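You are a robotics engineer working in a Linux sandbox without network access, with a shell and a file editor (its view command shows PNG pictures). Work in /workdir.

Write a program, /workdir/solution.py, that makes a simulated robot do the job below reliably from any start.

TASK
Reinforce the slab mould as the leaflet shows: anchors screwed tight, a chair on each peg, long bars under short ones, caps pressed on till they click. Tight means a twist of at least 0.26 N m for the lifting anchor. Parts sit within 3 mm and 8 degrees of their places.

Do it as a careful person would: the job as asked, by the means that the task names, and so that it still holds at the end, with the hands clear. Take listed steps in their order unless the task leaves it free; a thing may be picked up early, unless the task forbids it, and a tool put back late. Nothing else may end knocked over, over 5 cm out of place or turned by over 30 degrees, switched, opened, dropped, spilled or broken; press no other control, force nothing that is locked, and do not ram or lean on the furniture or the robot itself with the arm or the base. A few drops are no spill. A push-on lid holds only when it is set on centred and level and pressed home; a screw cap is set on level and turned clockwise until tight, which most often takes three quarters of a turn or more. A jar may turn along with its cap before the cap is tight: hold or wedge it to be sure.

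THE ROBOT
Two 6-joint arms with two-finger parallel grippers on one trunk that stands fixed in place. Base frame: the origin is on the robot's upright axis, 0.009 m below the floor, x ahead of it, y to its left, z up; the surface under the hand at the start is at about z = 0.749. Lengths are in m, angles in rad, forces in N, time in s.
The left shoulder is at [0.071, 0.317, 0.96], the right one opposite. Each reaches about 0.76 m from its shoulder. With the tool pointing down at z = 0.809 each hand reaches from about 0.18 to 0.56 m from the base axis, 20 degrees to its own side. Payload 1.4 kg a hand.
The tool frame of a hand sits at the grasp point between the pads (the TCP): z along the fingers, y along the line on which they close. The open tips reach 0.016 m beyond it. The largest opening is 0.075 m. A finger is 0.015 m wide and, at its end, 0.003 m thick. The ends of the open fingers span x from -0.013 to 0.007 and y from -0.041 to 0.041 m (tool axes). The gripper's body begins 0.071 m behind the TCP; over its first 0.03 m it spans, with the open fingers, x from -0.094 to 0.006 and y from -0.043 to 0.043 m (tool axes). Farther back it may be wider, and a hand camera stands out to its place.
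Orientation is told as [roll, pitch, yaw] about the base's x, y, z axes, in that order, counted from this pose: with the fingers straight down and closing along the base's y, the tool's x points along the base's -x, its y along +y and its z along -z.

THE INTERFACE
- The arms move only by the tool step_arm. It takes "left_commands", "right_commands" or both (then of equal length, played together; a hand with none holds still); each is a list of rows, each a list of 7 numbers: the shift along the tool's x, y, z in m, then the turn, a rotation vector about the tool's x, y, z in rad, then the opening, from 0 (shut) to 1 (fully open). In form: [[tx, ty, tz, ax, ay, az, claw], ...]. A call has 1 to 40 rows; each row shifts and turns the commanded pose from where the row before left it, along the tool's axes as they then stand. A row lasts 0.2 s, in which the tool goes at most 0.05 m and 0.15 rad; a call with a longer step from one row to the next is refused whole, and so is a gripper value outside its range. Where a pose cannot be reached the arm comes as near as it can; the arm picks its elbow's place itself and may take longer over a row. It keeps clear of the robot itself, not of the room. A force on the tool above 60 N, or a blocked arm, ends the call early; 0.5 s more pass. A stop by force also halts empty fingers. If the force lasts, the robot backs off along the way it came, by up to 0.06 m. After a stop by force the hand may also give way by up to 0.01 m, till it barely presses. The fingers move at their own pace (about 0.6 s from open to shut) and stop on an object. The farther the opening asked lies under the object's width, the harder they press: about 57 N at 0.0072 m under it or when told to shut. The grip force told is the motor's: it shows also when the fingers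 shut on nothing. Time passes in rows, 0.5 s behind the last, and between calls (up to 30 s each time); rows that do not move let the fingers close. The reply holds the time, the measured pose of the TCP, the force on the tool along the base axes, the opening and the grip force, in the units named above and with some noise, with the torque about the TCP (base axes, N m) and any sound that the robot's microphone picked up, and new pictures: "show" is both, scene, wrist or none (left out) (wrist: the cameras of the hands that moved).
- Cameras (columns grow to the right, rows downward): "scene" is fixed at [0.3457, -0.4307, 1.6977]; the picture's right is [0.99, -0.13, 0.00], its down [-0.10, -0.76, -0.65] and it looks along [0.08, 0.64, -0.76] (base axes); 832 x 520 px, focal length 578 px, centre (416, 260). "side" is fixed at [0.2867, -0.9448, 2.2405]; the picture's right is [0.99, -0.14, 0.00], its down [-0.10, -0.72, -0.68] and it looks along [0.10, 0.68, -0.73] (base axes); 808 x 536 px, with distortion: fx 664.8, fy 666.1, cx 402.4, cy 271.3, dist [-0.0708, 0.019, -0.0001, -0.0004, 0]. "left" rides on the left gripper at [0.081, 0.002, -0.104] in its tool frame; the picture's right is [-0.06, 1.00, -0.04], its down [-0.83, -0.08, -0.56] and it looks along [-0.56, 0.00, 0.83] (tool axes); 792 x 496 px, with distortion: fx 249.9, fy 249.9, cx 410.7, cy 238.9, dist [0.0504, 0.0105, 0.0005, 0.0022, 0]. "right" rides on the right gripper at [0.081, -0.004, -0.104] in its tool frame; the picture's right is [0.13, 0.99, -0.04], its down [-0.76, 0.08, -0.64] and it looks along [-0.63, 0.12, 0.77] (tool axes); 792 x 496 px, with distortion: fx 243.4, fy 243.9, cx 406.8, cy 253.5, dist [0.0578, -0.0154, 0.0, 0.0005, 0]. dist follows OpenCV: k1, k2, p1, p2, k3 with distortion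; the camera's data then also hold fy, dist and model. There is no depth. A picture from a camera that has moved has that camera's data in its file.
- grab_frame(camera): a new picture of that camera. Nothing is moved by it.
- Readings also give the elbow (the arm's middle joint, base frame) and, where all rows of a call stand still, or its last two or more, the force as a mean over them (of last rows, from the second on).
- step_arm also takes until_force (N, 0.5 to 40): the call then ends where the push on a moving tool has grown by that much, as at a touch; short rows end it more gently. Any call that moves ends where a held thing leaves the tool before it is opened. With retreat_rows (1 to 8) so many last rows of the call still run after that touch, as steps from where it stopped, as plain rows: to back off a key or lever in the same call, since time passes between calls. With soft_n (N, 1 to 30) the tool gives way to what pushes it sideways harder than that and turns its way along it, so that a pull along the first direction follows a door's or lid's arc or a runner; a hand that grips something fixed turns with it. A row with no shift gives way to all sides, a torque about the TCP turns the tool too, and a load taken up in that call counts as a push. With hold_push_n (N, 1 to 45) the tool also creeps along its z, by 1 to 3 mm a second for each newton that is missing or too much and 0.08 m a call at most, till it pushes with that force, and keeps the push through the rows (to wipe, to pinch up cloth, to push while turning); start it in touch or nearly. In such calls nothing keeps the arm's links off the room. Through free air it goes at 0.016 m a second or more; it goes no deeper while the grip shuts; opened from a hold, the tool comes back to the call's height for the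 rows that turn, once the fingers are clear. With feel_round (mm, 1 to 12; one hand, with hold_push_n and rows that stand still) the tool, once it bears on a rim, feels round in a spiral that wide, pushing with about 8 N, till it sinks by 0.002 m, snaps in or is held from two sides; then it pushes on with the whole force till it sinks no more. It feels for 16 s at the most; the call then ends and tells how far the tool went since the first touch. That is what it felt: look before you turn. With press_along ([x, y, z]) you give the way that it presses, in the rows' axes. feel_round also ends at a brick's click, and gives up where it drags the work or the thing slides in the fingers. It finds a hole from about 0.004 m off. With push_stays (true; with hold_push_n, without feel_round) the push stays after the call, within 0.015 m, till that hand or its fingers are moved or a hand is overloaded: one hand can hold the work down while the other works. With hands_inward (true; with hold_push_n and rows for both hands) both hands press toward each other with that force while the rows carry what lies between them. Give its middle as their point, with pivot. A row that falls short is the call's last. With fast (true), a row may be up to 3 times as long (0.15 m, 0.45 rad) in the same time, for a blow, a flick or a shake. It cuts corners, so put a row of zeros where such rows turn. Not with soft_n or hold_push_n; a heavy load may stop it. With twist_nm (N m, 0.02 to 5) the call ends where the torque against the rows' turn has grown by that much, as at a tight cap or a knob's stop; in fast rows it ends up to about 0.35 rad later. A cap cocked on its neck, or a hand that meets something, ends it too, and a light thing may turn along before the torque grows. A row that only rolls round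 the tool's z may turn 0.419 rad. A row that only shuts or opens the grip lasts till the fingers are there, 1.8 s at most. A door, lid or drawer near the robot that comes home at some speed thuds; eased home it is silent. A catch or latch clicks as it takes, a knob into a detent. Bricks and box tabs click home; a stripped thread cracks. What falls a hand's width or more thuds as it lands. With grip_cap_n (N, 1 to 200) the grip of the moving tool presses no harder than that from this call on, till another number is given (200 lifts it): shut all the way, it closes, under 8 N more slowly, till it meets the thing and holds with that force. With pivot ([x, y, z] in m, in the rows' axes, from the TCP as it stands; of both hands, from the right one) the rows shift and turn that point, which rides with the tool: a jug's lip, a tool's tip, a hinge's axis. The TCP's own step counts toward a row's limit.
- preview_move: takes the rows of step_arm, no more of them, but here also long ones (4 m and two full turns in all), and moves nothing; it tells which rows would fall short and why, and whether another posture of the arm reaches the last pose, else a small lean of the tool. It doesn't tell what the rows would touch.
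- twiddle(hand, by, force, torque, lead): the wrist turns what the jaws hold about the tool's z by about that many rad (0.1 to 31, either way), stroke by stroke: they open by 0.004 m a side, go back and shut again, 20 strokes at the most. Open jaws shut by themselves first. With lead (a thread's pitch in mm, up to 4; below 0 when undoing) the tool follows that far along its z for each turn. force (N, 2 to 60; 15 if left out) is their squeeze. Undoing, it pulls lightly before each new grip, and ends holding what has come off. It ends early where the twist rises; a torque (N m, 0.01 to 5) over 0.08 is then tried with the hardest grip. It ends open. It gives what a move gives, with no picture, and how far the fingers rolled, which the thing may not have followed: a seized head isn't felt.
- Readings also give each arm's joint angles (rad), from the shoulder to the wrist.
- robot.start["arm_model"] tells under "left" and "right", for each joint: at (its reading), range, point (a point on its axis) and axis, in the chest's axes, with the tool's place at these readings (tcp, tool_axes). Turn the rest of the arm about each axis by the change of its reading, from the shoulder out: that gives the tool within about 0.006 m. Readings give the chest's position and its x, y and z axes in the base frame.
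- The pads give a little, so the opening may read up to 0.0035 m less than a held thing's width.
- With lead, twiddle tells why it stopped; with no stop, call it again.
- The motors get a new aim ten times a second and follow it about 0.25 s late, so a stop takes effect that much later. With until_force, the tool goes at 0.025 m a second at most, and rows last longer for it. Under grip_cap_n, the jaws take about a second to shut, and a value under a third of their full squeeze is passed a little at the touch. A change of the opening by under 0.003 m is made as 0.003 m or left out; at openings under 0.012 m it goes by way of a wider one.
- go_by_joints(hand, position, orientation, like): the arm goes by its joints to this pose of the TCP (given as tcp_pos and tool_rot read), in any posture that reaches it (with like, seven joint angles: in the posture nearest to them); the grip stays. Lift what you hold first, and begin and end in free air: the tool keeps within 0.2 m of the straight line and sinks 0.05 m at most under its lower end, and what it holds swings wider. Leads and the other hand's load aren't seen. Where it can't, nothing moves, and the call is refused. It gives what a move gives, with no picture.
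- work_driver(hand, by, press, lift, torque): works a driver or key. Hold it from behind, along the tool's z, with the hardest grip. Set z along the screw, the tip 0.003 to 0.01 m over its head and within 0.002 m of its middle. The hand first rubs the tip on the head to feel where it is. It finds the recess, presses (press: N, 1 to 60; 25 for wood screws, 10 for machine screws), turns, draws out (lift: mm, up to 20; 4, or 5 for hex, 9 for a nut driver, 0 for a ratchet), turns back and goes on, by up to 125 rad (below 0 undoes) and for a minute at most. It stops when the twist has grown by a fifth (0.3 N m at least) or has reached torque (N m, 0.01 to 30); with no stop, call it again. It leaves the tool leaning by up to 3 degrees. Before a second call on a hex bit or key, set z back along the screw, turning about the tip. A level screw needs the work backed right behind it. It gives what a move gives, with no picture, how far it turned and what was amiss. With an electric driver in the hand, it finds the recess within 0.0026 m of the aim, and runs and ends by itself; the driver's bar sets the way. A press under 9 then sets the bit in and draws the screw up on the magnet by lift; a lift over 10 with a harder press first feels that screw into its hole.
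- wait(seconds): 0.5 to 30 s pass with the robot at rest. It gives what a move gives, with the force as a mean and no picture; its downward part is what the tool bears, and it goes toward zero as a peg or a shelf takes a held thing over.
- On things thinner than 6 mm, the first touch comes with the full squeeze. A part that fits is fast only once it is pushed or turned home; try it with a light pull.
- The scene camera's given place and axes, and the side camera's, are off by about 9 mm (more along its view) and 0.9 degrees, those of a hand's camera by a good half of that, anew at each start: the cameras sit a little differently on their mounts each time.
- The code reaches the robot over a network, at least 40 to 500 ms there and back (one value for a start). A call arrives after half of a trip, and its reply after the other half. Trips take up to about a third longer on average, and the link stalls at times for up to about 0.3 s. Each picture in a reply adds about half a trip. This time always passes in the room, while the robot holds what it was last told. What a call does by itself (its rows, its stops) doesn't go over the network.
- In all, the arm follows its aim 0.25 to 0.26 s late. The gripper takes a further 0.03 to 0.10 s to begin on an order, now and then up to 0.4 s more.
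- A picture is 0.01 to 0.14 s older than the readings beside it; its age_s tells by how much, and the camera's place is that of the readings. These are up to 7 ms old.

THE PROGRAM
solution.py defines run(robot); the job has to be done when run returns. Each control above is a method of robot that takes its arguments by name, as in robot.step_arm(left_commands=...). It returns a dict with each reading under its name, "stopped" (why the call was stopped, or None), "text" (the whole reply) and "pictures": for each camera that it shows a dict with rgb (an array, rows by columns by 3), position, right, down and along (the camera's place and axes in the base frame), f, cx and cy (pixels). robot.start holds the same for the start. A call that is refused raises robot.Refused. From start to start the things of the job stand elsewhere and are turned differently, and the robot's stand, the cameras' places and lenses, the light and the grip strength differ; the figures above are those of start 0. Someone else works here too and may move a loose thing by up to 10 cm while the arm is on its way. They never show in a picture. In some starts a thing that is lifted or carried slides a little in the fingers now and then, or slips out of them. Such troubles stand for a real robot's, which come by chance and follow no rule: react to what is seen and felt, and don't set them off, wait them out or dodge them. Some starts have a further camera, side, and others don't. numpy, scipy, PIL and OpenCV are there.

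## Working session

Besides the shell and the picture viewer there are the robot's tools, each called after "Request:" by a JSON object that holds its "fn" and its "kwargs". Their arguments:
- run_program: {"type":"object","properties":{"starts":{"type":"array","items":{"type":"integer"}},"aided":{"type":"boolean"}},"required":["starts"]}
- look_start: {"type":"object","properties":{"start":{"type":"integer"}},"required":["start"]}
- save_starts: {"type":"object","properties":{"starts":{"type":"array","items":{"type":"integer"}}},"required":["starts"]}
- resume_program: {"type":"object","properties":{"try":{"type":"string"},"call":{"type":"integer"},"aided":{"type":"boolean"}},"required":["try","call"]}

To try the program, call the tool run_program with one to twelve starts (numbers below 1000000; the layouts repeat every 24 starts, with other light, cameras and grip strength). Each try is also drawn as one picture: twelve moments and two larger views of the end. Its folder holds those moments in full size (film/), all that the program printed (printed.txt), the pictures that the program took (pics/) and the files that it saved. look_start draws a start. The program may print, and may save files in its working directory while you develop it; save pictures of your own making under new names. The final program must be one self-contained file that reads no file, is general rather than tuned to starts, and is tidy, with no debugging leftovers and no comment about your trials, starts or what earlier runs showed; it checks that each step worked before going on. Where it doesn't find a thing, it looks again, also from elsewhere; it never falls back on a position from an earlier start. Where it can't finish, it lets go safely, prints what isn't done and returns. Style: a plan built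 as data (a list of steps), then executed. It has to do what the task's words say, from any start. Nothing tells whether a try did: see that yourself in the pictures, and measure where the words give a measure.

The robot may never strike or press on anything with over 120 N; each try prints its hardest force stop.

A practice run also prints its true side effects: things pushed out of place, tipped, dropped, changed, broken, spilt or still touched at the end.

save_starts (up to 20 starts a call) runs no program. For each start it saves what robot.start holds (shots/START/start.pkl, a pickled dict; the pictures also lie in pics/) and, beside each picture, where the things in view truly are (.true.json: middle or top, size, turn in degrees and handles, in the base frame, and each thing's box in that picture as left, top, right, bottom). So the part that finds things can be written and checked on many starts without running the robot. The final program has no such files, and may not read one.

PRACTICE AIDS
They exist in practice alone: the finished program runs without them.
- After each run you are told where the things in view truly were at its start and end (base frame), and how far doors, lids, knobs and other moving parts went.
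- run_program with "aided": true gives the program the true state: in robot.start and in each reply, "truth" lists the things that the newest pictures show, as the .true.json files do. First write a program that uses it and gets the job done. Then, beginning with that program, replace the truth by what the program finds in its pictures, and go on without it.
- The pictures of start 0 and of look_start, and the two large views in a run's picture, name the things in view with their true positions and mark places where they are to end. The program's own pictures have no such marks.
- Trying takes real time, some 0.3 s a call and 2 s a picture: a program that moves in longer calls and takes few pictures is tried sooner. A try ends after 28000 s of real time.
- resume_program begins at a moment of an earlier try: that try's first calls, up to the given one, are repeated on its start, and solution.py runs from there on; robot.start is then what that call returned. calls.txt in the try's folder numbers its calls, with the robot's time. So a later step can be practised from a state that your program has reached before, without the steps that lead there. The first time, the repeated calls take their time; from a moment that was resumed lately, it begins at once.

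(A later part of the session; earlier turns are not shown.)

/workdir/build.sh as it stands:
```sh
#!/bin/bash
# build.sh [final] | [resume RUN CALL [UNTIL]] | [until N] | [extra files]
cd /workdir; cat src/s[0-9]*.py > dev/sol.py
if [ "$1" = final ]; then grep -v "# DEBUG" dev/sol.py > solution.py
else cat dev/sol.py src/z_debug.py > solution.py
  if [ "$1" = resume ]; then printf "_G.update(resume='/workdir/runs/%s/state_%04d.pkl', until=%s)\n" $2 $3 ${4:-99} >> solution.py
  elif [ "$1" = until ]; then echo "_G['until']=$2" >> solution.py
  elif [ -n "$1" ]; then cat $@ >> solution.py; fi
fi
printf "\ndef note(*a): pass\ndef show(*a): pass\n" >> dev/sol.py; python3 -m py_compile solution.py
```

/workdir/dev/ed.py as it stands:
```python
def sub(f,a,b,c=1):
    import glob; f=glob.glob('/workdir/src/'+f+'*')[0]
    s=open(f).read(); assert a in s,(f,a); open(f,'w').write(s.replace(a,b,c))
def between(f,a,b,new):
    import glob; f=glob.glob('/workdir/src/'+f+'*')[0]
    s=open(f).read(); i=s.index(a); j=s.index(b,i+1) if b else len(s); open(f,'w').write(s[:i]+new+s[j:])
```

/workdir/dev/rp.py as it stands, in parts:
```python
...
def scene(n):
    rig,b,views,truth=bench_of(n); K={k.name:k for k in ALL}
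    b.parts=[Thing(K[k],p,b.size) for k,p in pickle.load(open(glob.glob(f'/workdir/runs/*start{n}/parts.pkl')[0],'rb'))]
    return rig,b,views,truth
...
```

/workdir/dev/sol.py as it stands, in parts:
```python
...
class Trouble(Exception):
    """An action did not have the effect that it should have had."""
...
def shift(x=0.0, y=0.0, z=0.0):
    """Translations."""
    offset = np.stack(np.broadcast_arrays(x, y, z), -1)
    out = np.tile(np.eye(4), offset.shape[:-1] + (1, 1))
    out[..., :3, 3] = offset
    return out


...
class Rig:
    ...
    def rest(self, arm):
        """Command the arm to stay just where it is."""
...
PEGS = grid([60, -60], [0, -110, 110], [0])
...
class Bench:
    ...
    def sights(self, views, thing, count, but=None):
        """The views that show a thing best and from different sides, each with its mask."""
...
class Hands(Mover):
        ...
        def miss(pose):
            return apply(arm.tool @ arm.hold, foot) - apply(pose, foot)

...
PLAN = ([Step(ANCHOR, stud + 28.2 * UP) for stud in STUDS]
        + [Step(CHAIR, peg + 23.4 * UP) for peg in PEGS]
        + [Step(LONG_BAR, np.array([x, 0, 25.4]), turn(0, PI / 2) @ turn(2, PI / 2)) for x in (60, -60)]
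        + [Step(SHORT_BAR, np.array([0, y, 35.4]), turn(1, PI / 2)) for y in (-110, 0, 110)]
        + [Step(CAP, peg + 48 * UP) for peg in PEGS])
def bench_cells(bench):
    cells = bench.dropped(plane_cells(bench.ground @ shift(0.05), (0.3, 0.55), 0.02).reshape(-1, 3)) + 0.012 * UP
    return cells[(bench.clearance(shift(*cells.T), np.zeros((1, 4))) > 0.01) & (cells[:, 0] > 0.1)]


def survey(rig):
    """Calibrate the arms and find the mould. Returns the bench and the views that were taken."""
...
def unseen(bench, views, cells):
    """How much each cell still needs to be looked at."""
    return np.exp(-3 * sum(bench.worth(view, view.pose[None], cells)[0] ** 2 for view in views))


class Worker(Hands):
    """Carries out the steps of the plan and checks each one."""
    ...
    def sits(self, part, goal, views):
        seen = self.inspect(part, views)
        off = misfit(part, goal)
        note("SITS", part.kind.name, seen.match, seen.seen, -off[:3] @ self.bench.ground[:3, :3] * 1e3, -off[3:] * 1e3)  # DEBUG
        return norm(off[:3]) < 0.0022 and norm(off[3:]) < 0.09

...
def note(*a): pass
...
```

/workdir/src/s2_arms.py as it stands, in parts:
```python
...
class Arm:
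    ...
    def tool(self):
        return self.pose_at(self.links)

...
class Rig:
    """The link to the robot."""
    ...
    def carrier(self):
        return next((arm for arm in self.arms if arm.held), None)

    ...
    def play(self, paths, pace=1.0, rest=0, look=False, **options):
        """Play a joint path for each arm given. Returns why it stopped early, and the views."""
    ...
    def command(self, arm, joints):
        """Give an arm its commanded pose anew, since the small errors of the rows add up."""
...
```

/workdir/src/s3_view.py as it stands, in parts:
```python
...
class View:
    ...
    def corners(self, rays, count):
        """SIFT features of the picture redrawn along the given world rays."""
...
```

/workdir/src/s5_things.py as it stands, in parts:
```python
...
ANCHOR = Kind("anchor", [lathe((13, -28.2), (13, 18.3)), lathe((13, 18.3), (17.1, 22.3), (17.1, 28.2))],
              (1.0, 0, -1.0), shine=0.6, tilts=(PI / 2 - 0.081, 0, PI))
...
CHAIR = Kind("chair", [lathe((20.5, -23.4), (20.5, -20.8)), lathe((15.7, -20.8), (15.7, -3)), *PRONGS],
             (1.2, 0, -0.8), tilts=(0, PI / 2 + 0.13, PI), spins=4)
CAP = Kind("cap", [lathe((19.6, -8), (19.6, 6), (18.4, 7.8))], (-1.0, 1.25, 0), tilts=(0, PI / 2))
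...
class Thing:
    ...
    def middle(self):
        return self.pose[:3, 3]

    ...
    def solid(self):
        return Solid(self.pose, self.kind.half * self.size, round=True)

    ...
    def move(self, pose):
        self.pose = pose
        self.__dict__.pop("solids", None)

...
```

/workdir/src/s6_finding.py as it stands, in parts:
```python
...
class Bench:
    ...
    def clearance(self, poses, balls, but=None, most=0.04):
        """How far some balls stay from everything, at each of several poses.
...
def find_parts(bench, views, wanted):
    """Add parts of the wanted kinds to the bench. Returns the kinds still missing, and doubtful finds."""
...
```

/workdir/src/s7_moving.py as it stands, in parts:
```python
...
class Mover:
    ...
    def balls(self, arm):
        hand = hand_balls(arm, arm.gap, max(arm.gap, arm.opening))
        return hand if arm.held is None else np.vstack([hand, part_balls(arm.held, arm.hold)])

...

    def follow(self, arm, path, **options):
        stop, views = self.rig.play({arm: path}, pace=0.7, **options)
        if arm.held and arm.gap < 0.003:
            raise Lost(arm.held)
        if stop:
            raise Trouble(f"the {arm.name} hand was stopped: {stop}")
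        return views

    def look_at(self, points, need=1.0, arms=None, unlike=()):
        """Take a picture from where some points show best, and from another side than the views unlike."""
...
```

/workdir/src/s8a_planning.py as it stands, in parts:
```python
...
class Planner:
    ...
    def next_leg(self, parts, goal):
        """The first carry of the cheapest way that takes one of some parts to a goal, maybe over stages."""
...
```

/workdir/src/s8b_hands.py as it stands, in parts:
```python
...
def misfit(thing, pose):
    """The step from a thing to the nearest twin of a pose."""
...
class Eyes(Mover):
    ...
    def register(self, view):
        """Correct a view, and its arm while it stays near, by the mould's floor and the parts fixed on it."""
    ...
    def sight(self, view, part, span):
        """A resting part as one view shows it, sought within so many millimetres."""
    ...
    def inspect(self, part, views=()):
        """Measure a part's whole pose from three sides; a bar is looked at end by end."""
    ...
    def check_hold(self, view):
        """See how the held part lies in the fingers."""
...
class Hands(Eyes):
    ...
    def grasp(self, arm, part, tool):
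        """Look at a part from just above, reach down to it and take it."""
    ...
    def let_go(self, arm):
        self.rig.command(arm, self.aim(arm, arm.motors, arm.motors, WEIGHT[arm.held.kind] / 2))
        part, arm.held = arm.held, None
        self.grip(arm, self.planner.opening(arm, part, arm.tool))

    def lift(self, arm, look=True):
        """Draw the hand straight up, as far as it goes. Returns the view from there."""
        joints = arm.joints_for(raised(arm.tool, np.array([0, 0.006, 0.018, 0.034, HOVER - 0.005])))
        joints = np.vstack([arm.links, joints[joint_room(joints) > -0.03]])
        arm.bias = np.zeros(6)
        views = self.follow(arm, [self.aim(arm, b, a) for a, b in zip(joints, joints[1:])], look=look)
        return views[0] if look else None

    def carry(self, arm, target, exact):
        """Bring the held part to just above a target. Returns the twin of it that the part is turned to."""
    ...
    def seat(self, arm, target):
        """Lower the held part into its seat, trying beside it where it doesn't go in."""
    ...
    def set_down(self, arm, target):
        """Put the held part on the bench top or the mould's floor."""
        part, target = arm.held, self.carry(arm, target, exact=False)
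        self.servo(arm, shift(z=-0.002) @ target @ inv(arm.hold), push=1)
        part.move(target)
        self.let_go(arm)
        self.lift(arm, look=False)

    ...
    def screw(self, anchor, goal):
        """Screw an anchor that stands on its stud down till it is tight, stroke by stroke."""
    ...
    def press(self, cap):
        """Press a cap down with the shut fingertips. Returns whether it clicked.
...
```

```bash
cd /workdir && cat src/s9_job.py src/z_debug.py; cat dev/ed.py n.sh; ls dev runs | tr '\n' ' '
```

```text
# ---------------------------------------------------------------------------- the job

@dataclass
class Step:
    """One part and its place: nominal millimetres from the middle of the mould's floor, and its turn."""
    kind: Kind
    place: np.ndarray
    turned: np.ndarray = field(default_factory=lambda: np.eye(4))

    def __str__(self):
        return f"{self.kind.name} at {self.place[0]:.0f}, {self.place[1]:.0f} mm"


PLAN = ([Step(ANCHOR, stud + 28.2 * UP) for stud in STUDS]
        + [Step(CHAIR, peg + 23.4 * UP) for peg in PEGS]
        + [Step(LONG_BAR, np.array([x, 0, 25.4]), turn(0, PI / 2) @ turn(2, PI / 2)) for x in (60, -60)]
        + [Step(SHORT_BAR, np.array([0, y, 35.4]), turn(1, PI / 2)) for y in (-110, 0, 110)]
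        + [Step(CAP, peg + 48 * UP) for peg in PEGS])


def bench_cells(bench):
    cells = bench.dropped(plane_cells(bench.ground @ shift(0.05), (0.3, 0.55), 0.02).reshape(-1, 3)) + 0.012 * UP
    return cells[(bench.clearance(shift(*cells.T), np.zeros((1, 4))) > 0.01) & (cells[:, 0] > 0.1)]


def survey(rig):
    """Calibrate the arms and find the mould. Returns the bench and the views that were taken."""
    for arm in rig.arms:
        rig.rest(arm)
        arm.opening = FULL_GAP
    views = [view for joints in SURVEY for view in rig.play({arm: [joints] for arm in rig.arms}, look=True)[1]]
    calibration = Calibration(rig.arms, views)
    rig.play({arm: [PARKED[arm.name]] for arm in rig.arms})
    points = calibration.solve()
    bench = Bench(calibration.views, points)
    mover, cells = Mover(rig, bench), bench_cells(bench)
    for arm in rig.arms:
        views = []
        for peg in PEGS[[1, 2, 4, 5]]:
            around = apply(bench.mould.pose, (ring(50, 0)[::3] + peg * 0.6) * bench.size)
            views.append(mover.look_at(around, arms=[arm], unlike=views[-1:]))
            calibration.add(views[-1])
    for _ in range(8):
        calibration.add(mover.look_at(cells, need=unseen(bench, calibration.views, cells)))
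    points = calibration.solve()
    return Bench(calibration.views, points), calibration.views


def unseen(bench, views, cells):
    """How much each cell still needs to be looked at."""
    return np.exp(-3 * sum(bench.worth(view, view.pose[None], cells)[0] ** 2 for view in views))


class Worker(Hands):
    """Carries out the steps of the plan and checks each one."""

    def __init__(self, rig, bench):
        super().__init__(rig, bench)
        self.fixed = []

    def search(self, kinds, views, around=None):
        """Look, from more and more places, till parts of some kinds are found. Returns the kinds not found."""
        cells = bench_cells(self.bench)
        for count in range(12):
            doubtful = []
            if len(views) >= 3:
                kinds, doubtful = find_parts(self.bench, views, kinds)
                note("search", [k.name for k in kinds], [(d.kind.name, round(float(d.match), 2)) for d in doubtful[:3]])  # DEBUG
            if not kinds:
                break
            doubtful = [part for part in doubtful if part.kind in kinds and part.match > 0.35]
            if doubtful and count % 2 == 0:
                views.append(self.look_at(doubtful[0].solid.corners[::4], unlike=views[-2:]))
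            else:
                near = 1 if around is None else np.exp(-(norm(cells - around, axis=1) / (0.1 + 0.04 * count)) ** 2)
                views.append(self.look_at(cells, need=near * unseen(self.bench, views, cells), unlike=views[-1:]))
        return kinds

    def inspect(self, part, views):
        """Measure how a part sits in the mould, from three sides."""
        while len(views) < 3:
            views.append(self.register(self.look_at(part.solid.corners[::6], unlike=views)))
        sights = [(view, self.bench.unhidden(view, part, part)) for view in views]
        spread = [0.004] * 3 + [0.06, 0.06, 0.15 * (part.kind is CHAIR), 0]
        seen = max((part.fitted(sights, spread, part.pose[:3, :3], np.geomspace(span, 1.5, 7)) for span in (4, 12)),
                   key=lambda fit: fit.match)
        for view, mask in sights: show(view, seen, mask)  # DEBUG
        if seen.match < 0.4:
            raise Lost(part)
        part.move(seen.pose)
        return seen

    def sits(self, part, goal, views):
        seen = self.inspect(part, views)
        off = misfit(part, goal)
        note("SITS", part.kind.name, seen.match, seen.seen, -off[:3] @ self.bench.ground[:3, :3] * 1e3, -off[3:] * 1e3)  # DEBUG
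        return norm(off[:3]) < 0.0022 and norm(off[3:]) < 0.09

    def fasten(self, part, goal):
        """Make a seated part fast. Returns whether it then sits as it should."""
        if part.kind is ANCHOR:
            self.screw(part, goal)
        arm, views = self.rig.carrier, []
        if arm:
            self.let_go(arm)
            views.append(self.register(self.lift(arm)))
        if part.kind is CAP:
            self.press(part)
            part.move(goal)
            views.clear()
        return self.sits(part, goal, views)

    def advance(self, parts, goal):
        """Take one of some parts a leg nearer to a goal. Returns it, and whether it is now seated."""
        leg = self.planner.next_leg(parts, goal)
        note("LEG", leg.arm.name, leg.cost, leg.target is goal, leg.part.middle, leg.target[:3, 3])  # DEBUG
        if leg.cost == np.inf:
            raise Trouble(f"no {leg.part.kind.name} can be grasped")
        if leg.tool is not None:
            self.grasp(leg.arm, leg.part, leg.tool)
            self.check_hold(self.lift(leg.arm))
        if leg.target is goal:
            proud = {ANCHOR: THREAD_DEPTH, CAP: CAP_TRAVEL}.get(leg.part.kind, 0) * leg.part.size
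            target = self.carry(leg.arm, shift(z=proud) @ goal, exact=True)
            self.seat(leg.arm, target)
            leg.part.move(target)
        else:
            self.set_down(leg.arm, leg.target)
        return leg.part, leg.target is goal

    def recover(self, trouble):
        """Draw the hands back after a mishap, and find a part that has gone astray."""
        lost = trouble.part if isinstance(trouble, Lost) else None
        around = lost and lost.middle
        for arm in self.rig.arms:
            if lost and arm.held is lost:
                arm.held, around = None, arm.tool[:3, 3]
            if self.bench.clearance(arm.tool[None], self.balls(arm), arm.held)[0] < 0.01:
                self.lift(arm, look=False)
        if lost:
            self.bench.parts.remove(lost)
            self.search([lost.kind], [], self.bench.dropped(around))

    def do(self, step):
        goal = self.bench.mould.pose @ shift(*step.place * self.bench.size) @ step.turned
        part = None
        for _ in range(10):
            try:
                parts = [part] if part in self.bench.parts else [
                    loose for loose in self.bench.parts if loose.kind is step.kind and loose not in self.fixed]
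                part, seated = self.advance([self.rig.carrier.held] if self.rig.carrier else parts, goal)
                if seated and self.fasten(part, goal):
                    self.fixed.append(part)
                    return
            except Trouble as trouble:
                note("TROUBLE", trouble)  # DEBUG
                self.recover(trouble)
        raise Trouble("too many tries")


def prepare(rig):
    bench, views = survey(rig)
    Worker(rig, bench).search([step.kind for step in PLAN], list(views))
    return Worker(rig, bench)


def run(robot):
    worker = prepare(Rig(robot))
    for step in PLAN[len(worker.fixed):]:
        worker.do(step)


import pickle as _pk, time as _time, sys as _sys, types as _types, traceback as _tb, io as _io
_G = {'n': 0, 'notes': open('notes.txt', 'w'), 'tiles': 0}
def note(*a):
    f = lambda x: '[' + ' '.join('%.3g' % v if abs(v) < 1 and np.abs(x).max() < 1.5 else '%.1f' % v for v in np.round(np.ravel(x), 3)) + ']' if isinstance(x, np.ndarray) else '%.2f' % x if isinstance(x, float) else str(x)
    print(_G['n'], *map(f, a), file=_G['notes'], flush=True)
def show(view, thing, mask, S=200):
    import os; os.makedirs('tiles', exist_ok=True)
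    pts = view.outline(thing.pieces, mask)[0]; uv = np.clip(view.project(np.vstack(thing.pieces) if thing.kind not in BARS or not len(pts) else pts), 0, [792, 496]); c = (uv.max(0) + uv.min(0)) / 2; k = S / ((uv.max(0) - uv.min(0)).max() * 1.3 + 16)
    im = cv2.warpAffine(view.rgb, np.array([[k, 0, S / 2 - k * c[0]], [0, k, S / 2 - k * c[1]]]), (S, S), flags=cv2.INTER_CUBIC); im = (255 * (im / 255.) ** .7).astype(np.uint8)
    for u in view.project(pts)[::2]: cv2.circle(im, tuple(np.round(((u - c) * k + S / 2) * 16).astype(int).tolist()), 4, (0, 255, 255), -1, 8, 4)
    cv2.putText(im, '%d %.2f' % (_G['n'], thing.match), (2, 12), 0, .45, (255, 0, 0)); _G['tiles'] += 1
    cv2.imwrite('tiles/%04d_%03d.png' % (_G['n'], _G['tiles']), im[..., ::-1])
class _P(_pk.Pickler):
    def persistent_id(s, o):
        if isinstance(o, _Spy): return '_spy'
        if isinstance(o, Kind): return o.name.upper().replace(' ', '_')
        if isinstance(o, type) and globals().get(o.__name__) is o and o.__module__ == Rig.__module__: return o.__name__
class _U(_pk.Unpickler):
    def persistent_load(s, i): return _G.get('spy') if i == '_spy' else globals()[i]
class _Spy:
    def __init__(s, robot):
        s._r = robot; s.start = robot.start; s.Refused = robot.Refused; s.f = open('log.pkl', 'wb'); s.keep('start', {}, robot.start); _G['spy'] = s
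    def keep(s, name, k, r):
        if isinstance(r, dict):
            for l in r['text'].splitlines():
                if not l.startswith(('t:', 'left_', 'right_', 'chest', 'left joints', 'right joints')) and l.strip(): note('TEXT', name, l[:230])
            r = dict(r, pictures={c: dict(v, rgb=cv2.imencode('.jpg', v['rgb'], [cv2.IMWRITE_JPEG_QUALITY, 96, cv2.IMWRITE_JPEG_SAMPLING_FACTOR, cv2.IMWRITE_JPEG_SAMPLING_FACTOR_444])[1]) for c, v in (r.get('pictures') or {}).items()})
        else: note('REFUSED', name, r[:200])
        _pk.dump((name, k, r), s.f); s.f.flush()
    def __getattr__(s, name):
        def call(**k):
            _G['n'] += 1
            try: r = getattr(s._r, name)(**k)
            except s.Refused as e: s.keep(name, k, str(e)); raise
            s.keep(name, k, r); return r
        return call
_do, _prepare, _run = Worker.do, prepare, run
def _do2(self, step):
    note('STEP', len(self.fixed), step, 'cpu', _time.process_time())
    for a in self.rig.arms: a.lens.__dict__.pop('features', None); a.lens.hand; a.lens.rgb = np.broadcast_to(np.uint8(0), (1, 1, 3))
    with open('state_%04d.pkl' % _G['n'], 'wb') as f: _P(f).dump(self)
    if len(self.fixed) >= _G.get('until', 99): raise Trouble('debug end')
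    return _do(self, step)
Worker.do = _do2
def prepare(rig):
    if 'resume' not in _G: return _prepare(rig)
    w = _U(open(_G['resume'], 'rb')).load(); _G['n'] = int(_G['resume'][-8:-4]); rig.__dict__.update(w.rig.__dict__); w.rig = rig
    return w
def run(robot):
    spy = _Spy(robot)
    if 'resume' in _G: Rig.__init__ = lambda s, r: None
    try: _run(spy)
    except Exception: note('CRASH', [(f.name, f.lineno) for f in _tb.extract_tb(_sys.exc_info()[2])][2:], repr(_sys.exc_info()[1])); print('CRASH', repr(_sys.exc_info()[1])[:80])
def sub(f,a,b,c=1):
    import glob; f=glob.glob('/workdir/src/'+f+'*')[0]
    s=open(f).read(); assert a in s,(f,a); open(f,'w').write(s.replace(a,b,c))
def between(f,a,b,new):
    import glob; f=glob.glob('/workdir/src/'+f+'*')[0]
    s=open(f).read(); i=s.index(a); j=s.index(b,i+1) if b else len(s); open(f,'w').write(s[:i]+new+s[j:])
#!/bin/bash
# n.sh [run|-] [grep-v pattern]
d=${1:--}; [ "$d" = - ] && d=$(ls -d /workdir/runs/* | tail -1) || d=$(ls -d /workdir/runs/$1* | tail -1)
grep -vE "${2:-zzzz}" $d/notes.txt | cut -c1-${3:-200}
dev: align.py cal10.py cmds.py common.py e1.py ed.py errfit.py errm.py fing.py fr.py g0.py k0.py lg.py mont.py mounts.pkl ortho.py par.sh plot.py rp.py sfm.py shp.py sol.py st.py t1.py t10.py t11.py t12.py t13.py t14.py t15.py t16.py t17.py t18.py t19.py t2.py t20.py t21.py t22.py t23.py t24.py t25.py t26.py t3.py t4.py t5.py t6.py t7.py t8.py t9.py tiles.py top.py x_hyst.py x_servo.py  runs: 004_start1 005_start10 005_start5 005_start6 006_start10 007_start10 008_start10 009_start10 009_start5 010_start10 010_start5 011_start10 012_start10 013_start10 014_start10 015_start10 016_start10 017_start10 018_start10 019_start10 020_start240 020_start244 020_start251 020_start255 020_start258 020_start262 021_start240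 021_start244 022_start241 023_start241 024_start241 024_start242 024_start243 024_start245 024_start246 024_start247 024_start248 024_start249 024_start250 024_start251 024_start252 025_start253 025_start254 025_start255 025_start256 025_start257 025_start258 025_start259 025_start260 025_start261 025_start262 025_start263 026_start245 027_start245 028_start246 028_start256 028_start257 028_start263 028_start269 029_start256 030_start257 
```

```bash
cd /workdir && cat dev/t19.py; cat dev/rp.py dev/par.sh dev/st.py; cat dev/t17.py
```

```text
from rp import *
SPAN={ANCHOR:(-28,28),CHAIR:(-20,21),CAP:(-8,6.5),LONG_BAR:(-150,150),SHORT_BAR:(-100,100)}
def search(pl,arm,p,seed=0):
    b=pl.bench; r=np.random.default_rng(seed); lo,hi=SPAN[p.kind]; w=WIDTHS[p.kind][1]*p.size
    balls=hand_balls(arm,w+.005,w+.005); balls[:-10,3]=0
    def ev(X):
        spin,pitch,lean,along,inset=X.T
        T0=shift(inset*MM,0,along*p.size)@turn(1,PI-pitch)@shift(z=-.008)
        L=apply(inv(T0),grid([0],[0],np.arange(lo,hi,1.))*p.size)*1e3; x,z=L[...,0],L[...,2]
        ov=((x<5.2)&(z<14.5)&(z>-20)&(x>-4.5-(16-z)*.75)).sum(1)
        T=p.pose@turn(2,spin)@shift(z=along*p.size)@turn(0,lean)@shift(z=-along*p.size)@T0; q=arm.joints_for(T)
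        ok=(joint_room(q)>.03)&(q[:,2]>.35)&(ov>=4)&(np.abs(lean)<.4); c=np.full(len(X),np.inf); room=np.zeros(len(X))
        ok&=np.cumsum(ok)<1500
        if ok.any(): room[ok]=b.clearance(T[ok],balls,p,.006)*1e3
        c[ok]=(-room+3/np.maximum(ov,1)+np.abs(lean)*2+strain(q))[ok]
        return c,room,ov,q
    S=np.array([PI,PI,.4,(hi-lo)/2+8,12]); X=r.uniform(-S,S,(20000,5))
    for i in range(9):
        c,room,ov,q=ev(X); k=np.argsort(c)[:40]; k=k[np.isfinite(c[k])]
        if len(k)==0: return None
        best=(room[k[0]].round(1),ov[k[0]],X[k[0]].round(2),q[k[0],2].round(2)); X=np.vstack([X[k],r.normal(X[r.choice(k,600)],[.15,.1,.08,4,3]*np.array(.75**i))])
    return best
if __name__=='__main__':
  for n in sys.argv[1:]:
    rig,b,views,truth=scene(n[-3:]); pl=Planner(rig.arms,b); P=b.parts; b.parts=[]
    for p in P:
        if p.kind in BARS: p.pose[2,3]=max(p.pose[2,3],b.height+5*b.size)
        if pl.ease(p)>3:
            L=apply(inv(b.ground),p.middle)*1e3; R=[(s,a.name[0]) for a in rig.arms for s in [search(pl,a,p)] if s]
            s,a=max(R,key=lambda s:s[0][0]) if R else (('none',),'')
            print(n[-3:],p.kind.name,L.round().astype(int)[:2],a,*s)
import sys,pickle,time,os,glob
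import sol
from sol import *
np.set_printoptions(precision=4,suppress=True,linewidth=170)
def log(run):
    f=open(f'/workdir/runs/{run}/log.pkl','rb')
    while 1:
        try: n,k,r=pickle.load(f)
        except Exception: return
        yield n,k,r
def dec(r): return dict(r,pictures={c:dict(v,rgb=cv2.imdecode(v['rgb'],1)) for c,v in r['pictures'].items()})
class End(BaseException): pass
class Replay:
    class Refused(Exception): pass
    def __init__(s,run): s.it=log(run); s.start=dec(next(s.it)[2]); s.n=0
    def __getattr__(s,name):
        def call(**k):
            try: n,k0,r=next(s.it)
            except StopIteration: raise End()
            s.n+=1; assert n==name,(s.n,n,name)
            if isinstance(r,str): raise s.Refused(r)
            return dec(r)
        return call
def save(im,name='a'): cv2.imwrite(f'/workdir/v/{name}.png',np.clip(im,0,255).astype(np.uint8)[...,::-1] if im.ndim==3 else np.clip(im,0,255).astype(np.uint8))
def mont(T,cols):
    T=[np.dstack([t]*3) if t.ndim==2 else t for t in T]; H=max(t.shape[0] for t in T);W=max(t.shape[1] for t in T); M=np.zeros((H*((len(T)+cols-1)//cols),W*cols,3),np.float32)
    for i,t in enumerate(T): M[i//cols*H:i//cols*H+t.shape[0],i%cols*W:i%cols*W+t.shape[1]]=t
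    return M
def tile(view,things,S=300,mask=None,gamma=.7,pad=1.25):
    pts=np.vstack([view.outline(t.pieces,view.clear if mask is None else mask)[0] for t in things]); 
    uv=view.project(np.vstack(things[0].pieces)); uv=np.clip(uv,0,[792,496]); c=(uv.max(0)+uv.min(0))/2; k=S/((uv.max(0)-uv.min(0)).max()*pad+6)
    im=cv2.warpAffine(view.rgb,np.array([[k,0,S/2-k*c[0]],[0,k,S/2-k*c[1]]]),(S,S),flags=cv2.INTER_CUBIC); im=(255*(im/255.)**gamma).astype(np.uint8)
    for u in view.project(pts): cv2.circle(im,tuple(np.round(((u-c)*k+S/2)*16).astype(int).tolist()),8 if k>2 else 1,(0,255,255),-1,8,4)
    return im
def photo(sights,cells,normal=UP,power=2):
    tot=0;w=1e-9
    for v,m in sights:
        px=v.project(cells); t=v.eye-cells; s=sample(m,px,False)*(0.3*np.maximum(t@normal,0)/(t**2).sum(-1))**power; tot=tot+v.colour(px)*s[...,None]; w=w+s
    return tot/w[...,None]
def ruled(im,n):
    im=im.copy(); h,w=im.shape[:2]; im[h//2%n::n,::4]=255,0,0; im[::4,w//2%n::n]=255,0,0; im[h//2]=im[:,w//2]=0,0,255; return im
def cal(n): return pickle.load(open(sorted(glob.glob(f'/workdir/runs/0[2-9]*start{n}/cal.pkl'))[-1],'rb'))
Arm.drift=np.eye(4)
def bench_of(n):
    rig,b,views,truth=cal(n); fm,fl=sol.find_mould,sol.find_leaflet; sol.find_mould=lambda *a: replace(b.mould,kind=MOULD); sol.find_leaflet=lambda *a: b.leaflet
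    b=Bench(views,np.array([[0,0,.75]])); sol.find_mould,sol.find_leaflet=fm,fl; return rig,b,views,truth
ALL=[CAP]*6+[CHAIR]*6+[ANCHOR]*2+[LONG_BAR]*2+[SHORT_BAR]*3
def scene(n):
    rig,b,views,truth=bench_of(n); K={k.name:k for k in ALL}
    b.parts=[Thing(K[k],p,b.size) for k,p in pickle.load(open(glob.glob(f'/workdir/runs/*start{n}/parts.pkl')[0],'rb'))]
    return rig,b,views,truth
def goals(b):
    P=lambda p,z:b.mould.pose@shift(*(np.array(p)+[0,0,z])*b.size)
    return [(ANCHOR,P(s,28.2)) for s in STUDS]+[(CHAIR,P(s,23.4)) for s in PEGS]+[(LONG_BAR,P([x,0,0],25.4)@turn(2,PI/2)@turn(1,PI/2)) for x in (60,-60)]+[(SHORT_BAR,P([0,y,0],35.4)@turn(1,PI/2)) for y in (-110,0,110)]+[(CAP,P(s,51.4)) for s in PEGS]
#!/bin/bash
# par.sh script.py 'run globs'
export OMP_NUM_THREADS=1 OPENBLAS_NUM_THREADS=1; cd /workdir/runs; R=$(ls -d ${2:-021* 024* 025*} 2>/dev/null); cd ../dev; echo $R | xargs -n1 -P2 python3 $1 2>/tmp/err; tail -${3:-6} /tmp/err | cut -c1-200
from rp import *
class _U(pickle.Unpickler):
    def persistent_load(s,i): return None if i=='_spy' else getattr(sol,i)
def states(run): return sorted(int(f[-8:-4]) for f in glob.glob(f'/workdir/runs/{run}/state_*.pkl'))
def state(run,call): return _U(open(f'/workdir/runs/{run}/state_%04d.pkl'%call,'rb')).load()
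def views_of(run,a=0,b=9999):
    """(call, worker at step start, worker at step end, view)"""
    S=states(run); w=nx=None
    for i,(n,k,r) in enumerate(log(run)):
        if i>b: return
        if w and isinstance(r,dict):
            w.rig.read(r)
            for arm in w.rig.arms:
                if i>=a and arm.name in r['pictures']: arm.drift=np.eye(4); yield i,w,nx,View(arm,dec(r)['pictures'][arm.name])
        if i in S and (S[-1]==i or S[S.index(i)+1]>=a): w=state(run,i); nx=state(run,S[S.index(i)+1]) if i!=S[-1] else None
from rp import *
for n in sys.argv[1:]:
    rig,b,views,truth=scene(n[-3:]); pl=Planner(rig.arms,b); loose=list(b.parts); o=n[-3:]; t=time.time(); last=None
    for kind,g in goals(b):
        o+=' '+(kind.name[:2].upper()+' ')*(kind is not last); last=kind; P=[p for p in loose if p.kind is kind]
        for i in range(5):
            leg=pl.next_leg(P,g)
            if leg.cost==np.inf:
                p=P[0]; o+='FAIL(%.3f,%s)'%(min(norm((p.middle-a.base[:3,3])[:2]) for a in rig.arms),round(pl.ease(p),1)); p.move(g); loose.remove(p); break
            o+=leg.arm.name[0]+('%.1f'%leg.cost if i==0 else ''); leg.part.move(leg.target); P=[leg.part]
            if leg.target is g: loose.remove(leg.part); break
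    print(o,round(time.time()-t),'s')
```

View /workdir/start0/pics/000_scene.png

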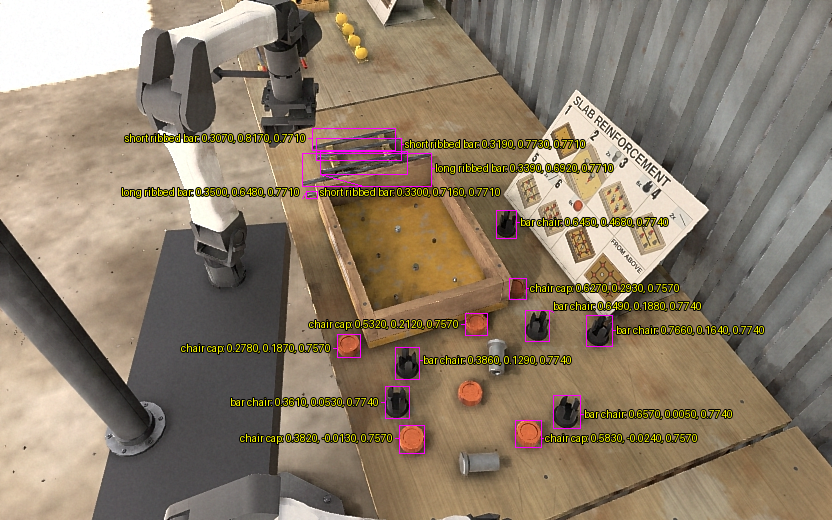

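```bash
cd /workdir/dev && python3 - <<'EOF'
from ed import *
sub('s7','''    def follow(self, arm, path, **options):
        stop, views = self.rig.play({arm: path}, pace=0.7, **options)''','''    def follow(self, arm, path, pace=0.7, **options):
        stop, views = self.rig.play({arm: path}, pace, **options)''')
sub('s9','rig.rest(arm)','rig.command(arm, arm.motors)')
between('s9','class Worker(Hands):',None,'''class Worker(Hands):
    """Carries out the steps of the plan and checks each one."""

    def search(self, kinds, views, around=None):
        """Look, from more and more places, till parts of some kinds are found."""
        cells = bench_cells(self.bench)
        for count in range(14):
            doubtful = []
            if len(views) >= 3:
                kinds, doubtful = find_parts(self.bench, views, kinds)
                note("search", [k.name for k in kinds], [(d.kind.name, round(float(d.match), 2)) for d in doubtful[:3]])  # DEBUG
            if not kinds:
                return
            doubtful = [part for part in doubtful if part.kind in kinds and part.match > 0.35]
            if doubtful and count % 2 == 0:
                views.append(self.look_at(doubtful[0].solid.corners[::4], unlike=views[-2:]))
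            else:
                near = 1 if around is None else np.exp(-(norm(cells - around, axis=1) / (0.1 + 0.04 * count)) ** 2)
                views.append(self.look_at(cells, need=near * unseen(self.bench, views, cells), unlike=views[-1:]))

    def measure(self, part, pose, view):
        """See how a part sits. One view will do for a small part that it shows clearly at the pose it should have."""
        seen = self.sight(view, part, 4) if part.kind in (CHAIR, CAP) else None
        if seen and seen.match > 0.6 and seen.seen > 100 and sits(seen, pose):
            part.move(seen.pose)
        else:
            self.inspect(part, [view])

    def advance(self, parts, goal):
        """Take one of some parts a leg nearer to a goal."""
        leg = self.planner.next_leg(parts, goal)
        note("LEG", leg.arm.name, leg.cost, leg.target is goal, leg.part.middle, leg.target[:3, 3])  # DEBUG
        if leg.cost == np.inf:
            raise Trouble(f"no {leg.part.kind.name} can be grasped")
        arm, part = leg.arm, leg.part
        self.chosen = part
        if not arm.held:
            self.grasp(arm, part, leg.tool)
            self.check_hold(self.lift(arm))
        if leg.target is not goal:
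            self.set_down(arm, leg.target)
            return
        target = self.carry(arm, shift(z=PROUD[part.kind] * part.size) @ goal, exact=True)
        self.seat(arm, target)
        part.move(target)
        if part.kind is ANCHOR:
            self.fasten(part, goal)
        else:
            self.let_go(arm)
            self.measure(part, target, self.register(self.lift(arm)))

    def fasten(self, part, goal):
        """Screw or press a part that is set on its seat, and count it as fixed if it then sits as it should."""
        if part.kind is ANCHOR:
            self.screw(part, goal)
            arm = self.rig.carrier
            self.let_go(arm)
            self.inspect(part, [self.register(self.lift(arm))])
        elif part.kind is CAP and self.press(part):
            part.move(goal)
        elif part.kind is CAP:
            self.inspect(part)
        note("SITS", part.kind.name, -misfit(part, goal).reshape(2, 3) @ self.bench.ground[:3, :3] * 1e3)  # DEBUG
        if sits(part, goal):
            self.bench.fixed.append(part)

    def recover(self, trouble):
        """Draw the hands back after a mishap, and forget the place of a part that has gone astray."""
        lost = trouble.part if isinstance(trouble, Lost) else None
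        if lost:
            self.bench.parts.remove(lost)
            self.last_seen = lost.middle
        for arm in self.rig.arms:
            if lost and arm.held is lost:
                arm.held, self.last_seen = None, arm.tool[:3, 3]
            if self.bench.clearance(arm.tool[None], self.balls(arm), arm.held)[0] < 0.01:
                self.lift(arm, look=False)

    def goal_of(self, step):
        """The pose that a step's part is to have. A cap goes where its chair has been seen to stand."""
        goal = self.bench.mould.pose @ shift(*step.place * self.bench.size) @ step.turned
        if step.kind is CAP:
            chair = min((part for part in self.bench.fixed if part.kind is CHAIR),
                        key=lambda part: norm(part.middle - goal[:3, 3]))
            goal[:2, 3] = (goal[:2, 3] + chair.middle[:2]) / 2
        return goal

    def attempt(self, kind, goal):
        """Do the next thing that brings a part of some kind to its goal."""
        loose = [part for part in self.bench.parts if part.kind is kind and part not in self.bench.fixed]
        nearby = [part for part in loose if norm((part.middle - goal[:3, 3])[:2]) < 0.045]
        if self.rig.carrier:
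            self.advance([self.rig.carrier.held], goal)
        elif nearby and is_set_on(nearby[0], goal):
            self.fasten(nearby[0], goal)
        elif loose:
            self.advance(nearby or [part for part in loose if part is self.chosen] or loose, goal)
        else:
            self.search([kind], [], self.last_seen)

    def do(self, step):
        """Carry out one step, making good what goes wrong on the way."""
        done, trouble = len(self.bench.fixed), None
        for _ in range(ATTEMPTS):
            try:
                if trouble:
                    pending, trouble = trouble, None
                    self.recover(pending)
                self.attempt(step.kind, self.goal_of(step))
            except Trouble as mishap:
                note("TROUBLE", mishap)  # DEBUG
                trouble = mishap
            if len(self.bench.fixed) > done:
                return
        raise trouble or Trouble(f"the {step.kind.name} does not come to sit in its place")


def prepare(rig):
    bench, views = survey(rig)
    worker = Worker(rig, bench)
    worker.search([step.kind for step in PLAN], list(views))
    return worker


def run(robot):
    worker = prepare(Rig(robot))
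    for step in PLAN[len(worker.bench.fixed):]:
        worker.do(step)
''')
EOF
grep -n "heard\|TEXT" ../runs/028_start256/notes.txt | cut -c1-160 | awk '{$1="";print}' | sort | uniq -c | sort -rn | head -20; grep -h "TROUBLE" ../runs/028*/notes.txt | cut -d' ' -f2- | sort | uniq -c | sort -rn | head -20
```

```text
      2  TEXT step_arm heard: snap
      1  press heard: snap [3.3 0.0 39.7]
      1  press heard: snap [0.8 1.3 37.7]
      1  TEXT step_arm stopped in row 28 (left hand): the torque grew by the amount asked; the commanded pose is now the measured one
      1  TEXT step_arm stopped in row 26 (left hand): the torque grew by the amount asked; the commanded pose is now the measured one
     12 TROUBLE the cap is not where it was
      6 TROUBLE the cap does not go into its seat
      5 TROUBLE no cap can be grasped
      4 TROUBLE the chair is not where it was
      4 TROUBLE the anchor is not where it was
      3 TROUBLE the right hand was stopped: stopped in row 2 (right hand): the arm was blocked (hand on something outside); the commanded pose is now the measured one
      2 TROUBLE no anchor can be grasped
      1 TROUBLE the right hand was stopped: stopped in row 1 (right hand): the force on the tool passed its limit at 89 N (the readings are from after the stop); the commanded pose is now the measured one
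      1 TROUBLE the right hand can't reach its pose
```

```bash
cd /workdir/dev && python3 - <<'EOF'
from ed import *
sub('s9','''class Worker(Hands):
    """Carries out the steps of the plan and checks each one."""
''','''def sits(part, pose):
    """Whether a part is at a pose, with some allowance for what the cameras miss."""
    off = misfit(part, pose)
    return norm(off[:2]) < 0.0021 and abs(off[2]) < 0.0023 and norm(off[3:]) < 0.1


def is_set_on(part, goal):
    """Whether a part stands on its seat, or has gone part of the way home from there."""
    start = shift(z=PROUD[part.kind] * part.size) @ goal
    off = misfit(part, start)
    engaged = PROUD[part.kind] and off[2] > 0 and norm(off[:2]) < 0.004 and norm(off[3:]) < 0.12
    return engaged or sits(part, start)


class Worker(Hands):
    """Carries out the steps of the plan and checks each one."""

    def __init__(self, rig, bench):
        super().__init__(rig, bench)
        self.chosen = self.last_seen = None
''')
sub('s9','''        elif part.kind is CAP and self.press(part):
            part.move(goal)
        elif part.kind is CAP:
            self.inspect(part)
''','''        elif part.kind is CAP:
            if not self.press(part):
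                self.inspect(part)
                if part.middle[2] - goal[2, 3] > 0.001 or not is_set_on(part, goal):
                    raise Trouble("the cap has not clicked")
            else: self.inspect(replace(part, pose=goal)) if False else self.inspect(part); note("SNAPPED", -misfit(part, goal) * 1e3)  # DEBUG
            part.move(goal)
''')
sub('s9','''def bench_cells''','''ATTEMPTS = 12


def bench_cells''')
sub('s9','''for peg in PEGS])


ATTEMPTS''','''for peg in PEGS])
ATTEMPTS''')
sub('s9','norm(cells - around, axis=1)','norm((cells - around)[:, :2], axis=1)')
sub('z_','len(self.fixed), step','len(self.bench.fixed), step')
sub('z_','len(self.fixed) >=','len(self.bench.fixed) >=')
EOF
cd .. && ./build.sh && python3 -m pyflakes dev/sol.py 2>&1 | head; cd dev; cat > t27.py <<'EOF'
# dry run: a fake robot that follows commands exactly, with the pictures faked away
from rp import *
n=sys.argv[1]
rig,b,views,truth=scene(n); print(b.trunk.pose[:3,3], len(b.parts))
w=Worker(rig,b)
for a in rig.arms: a.held=None
g=w.goal_of(PLAN[0]); leg=w.planner.next_leg([p for p in b.parts if p.kind is ANCHOR],g); print(leg.cost)
v=views[19]; print(w.register(v))
p=b.parts[0]; w.inspect(p,[s[0] for s in b.sights(views,p,3,p)]); print(p.middle, is_set_on(p,g))
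EOF
python3 t27.py 245
```

```text
python3.13: No module named pyflakes
[-0.0277  0.0039  0.8215] 19
2.9680993411332475
<sol.View object at 0x7f2d754e9fd0>
[ 0.6056 -0.1667  0.7411] False
```

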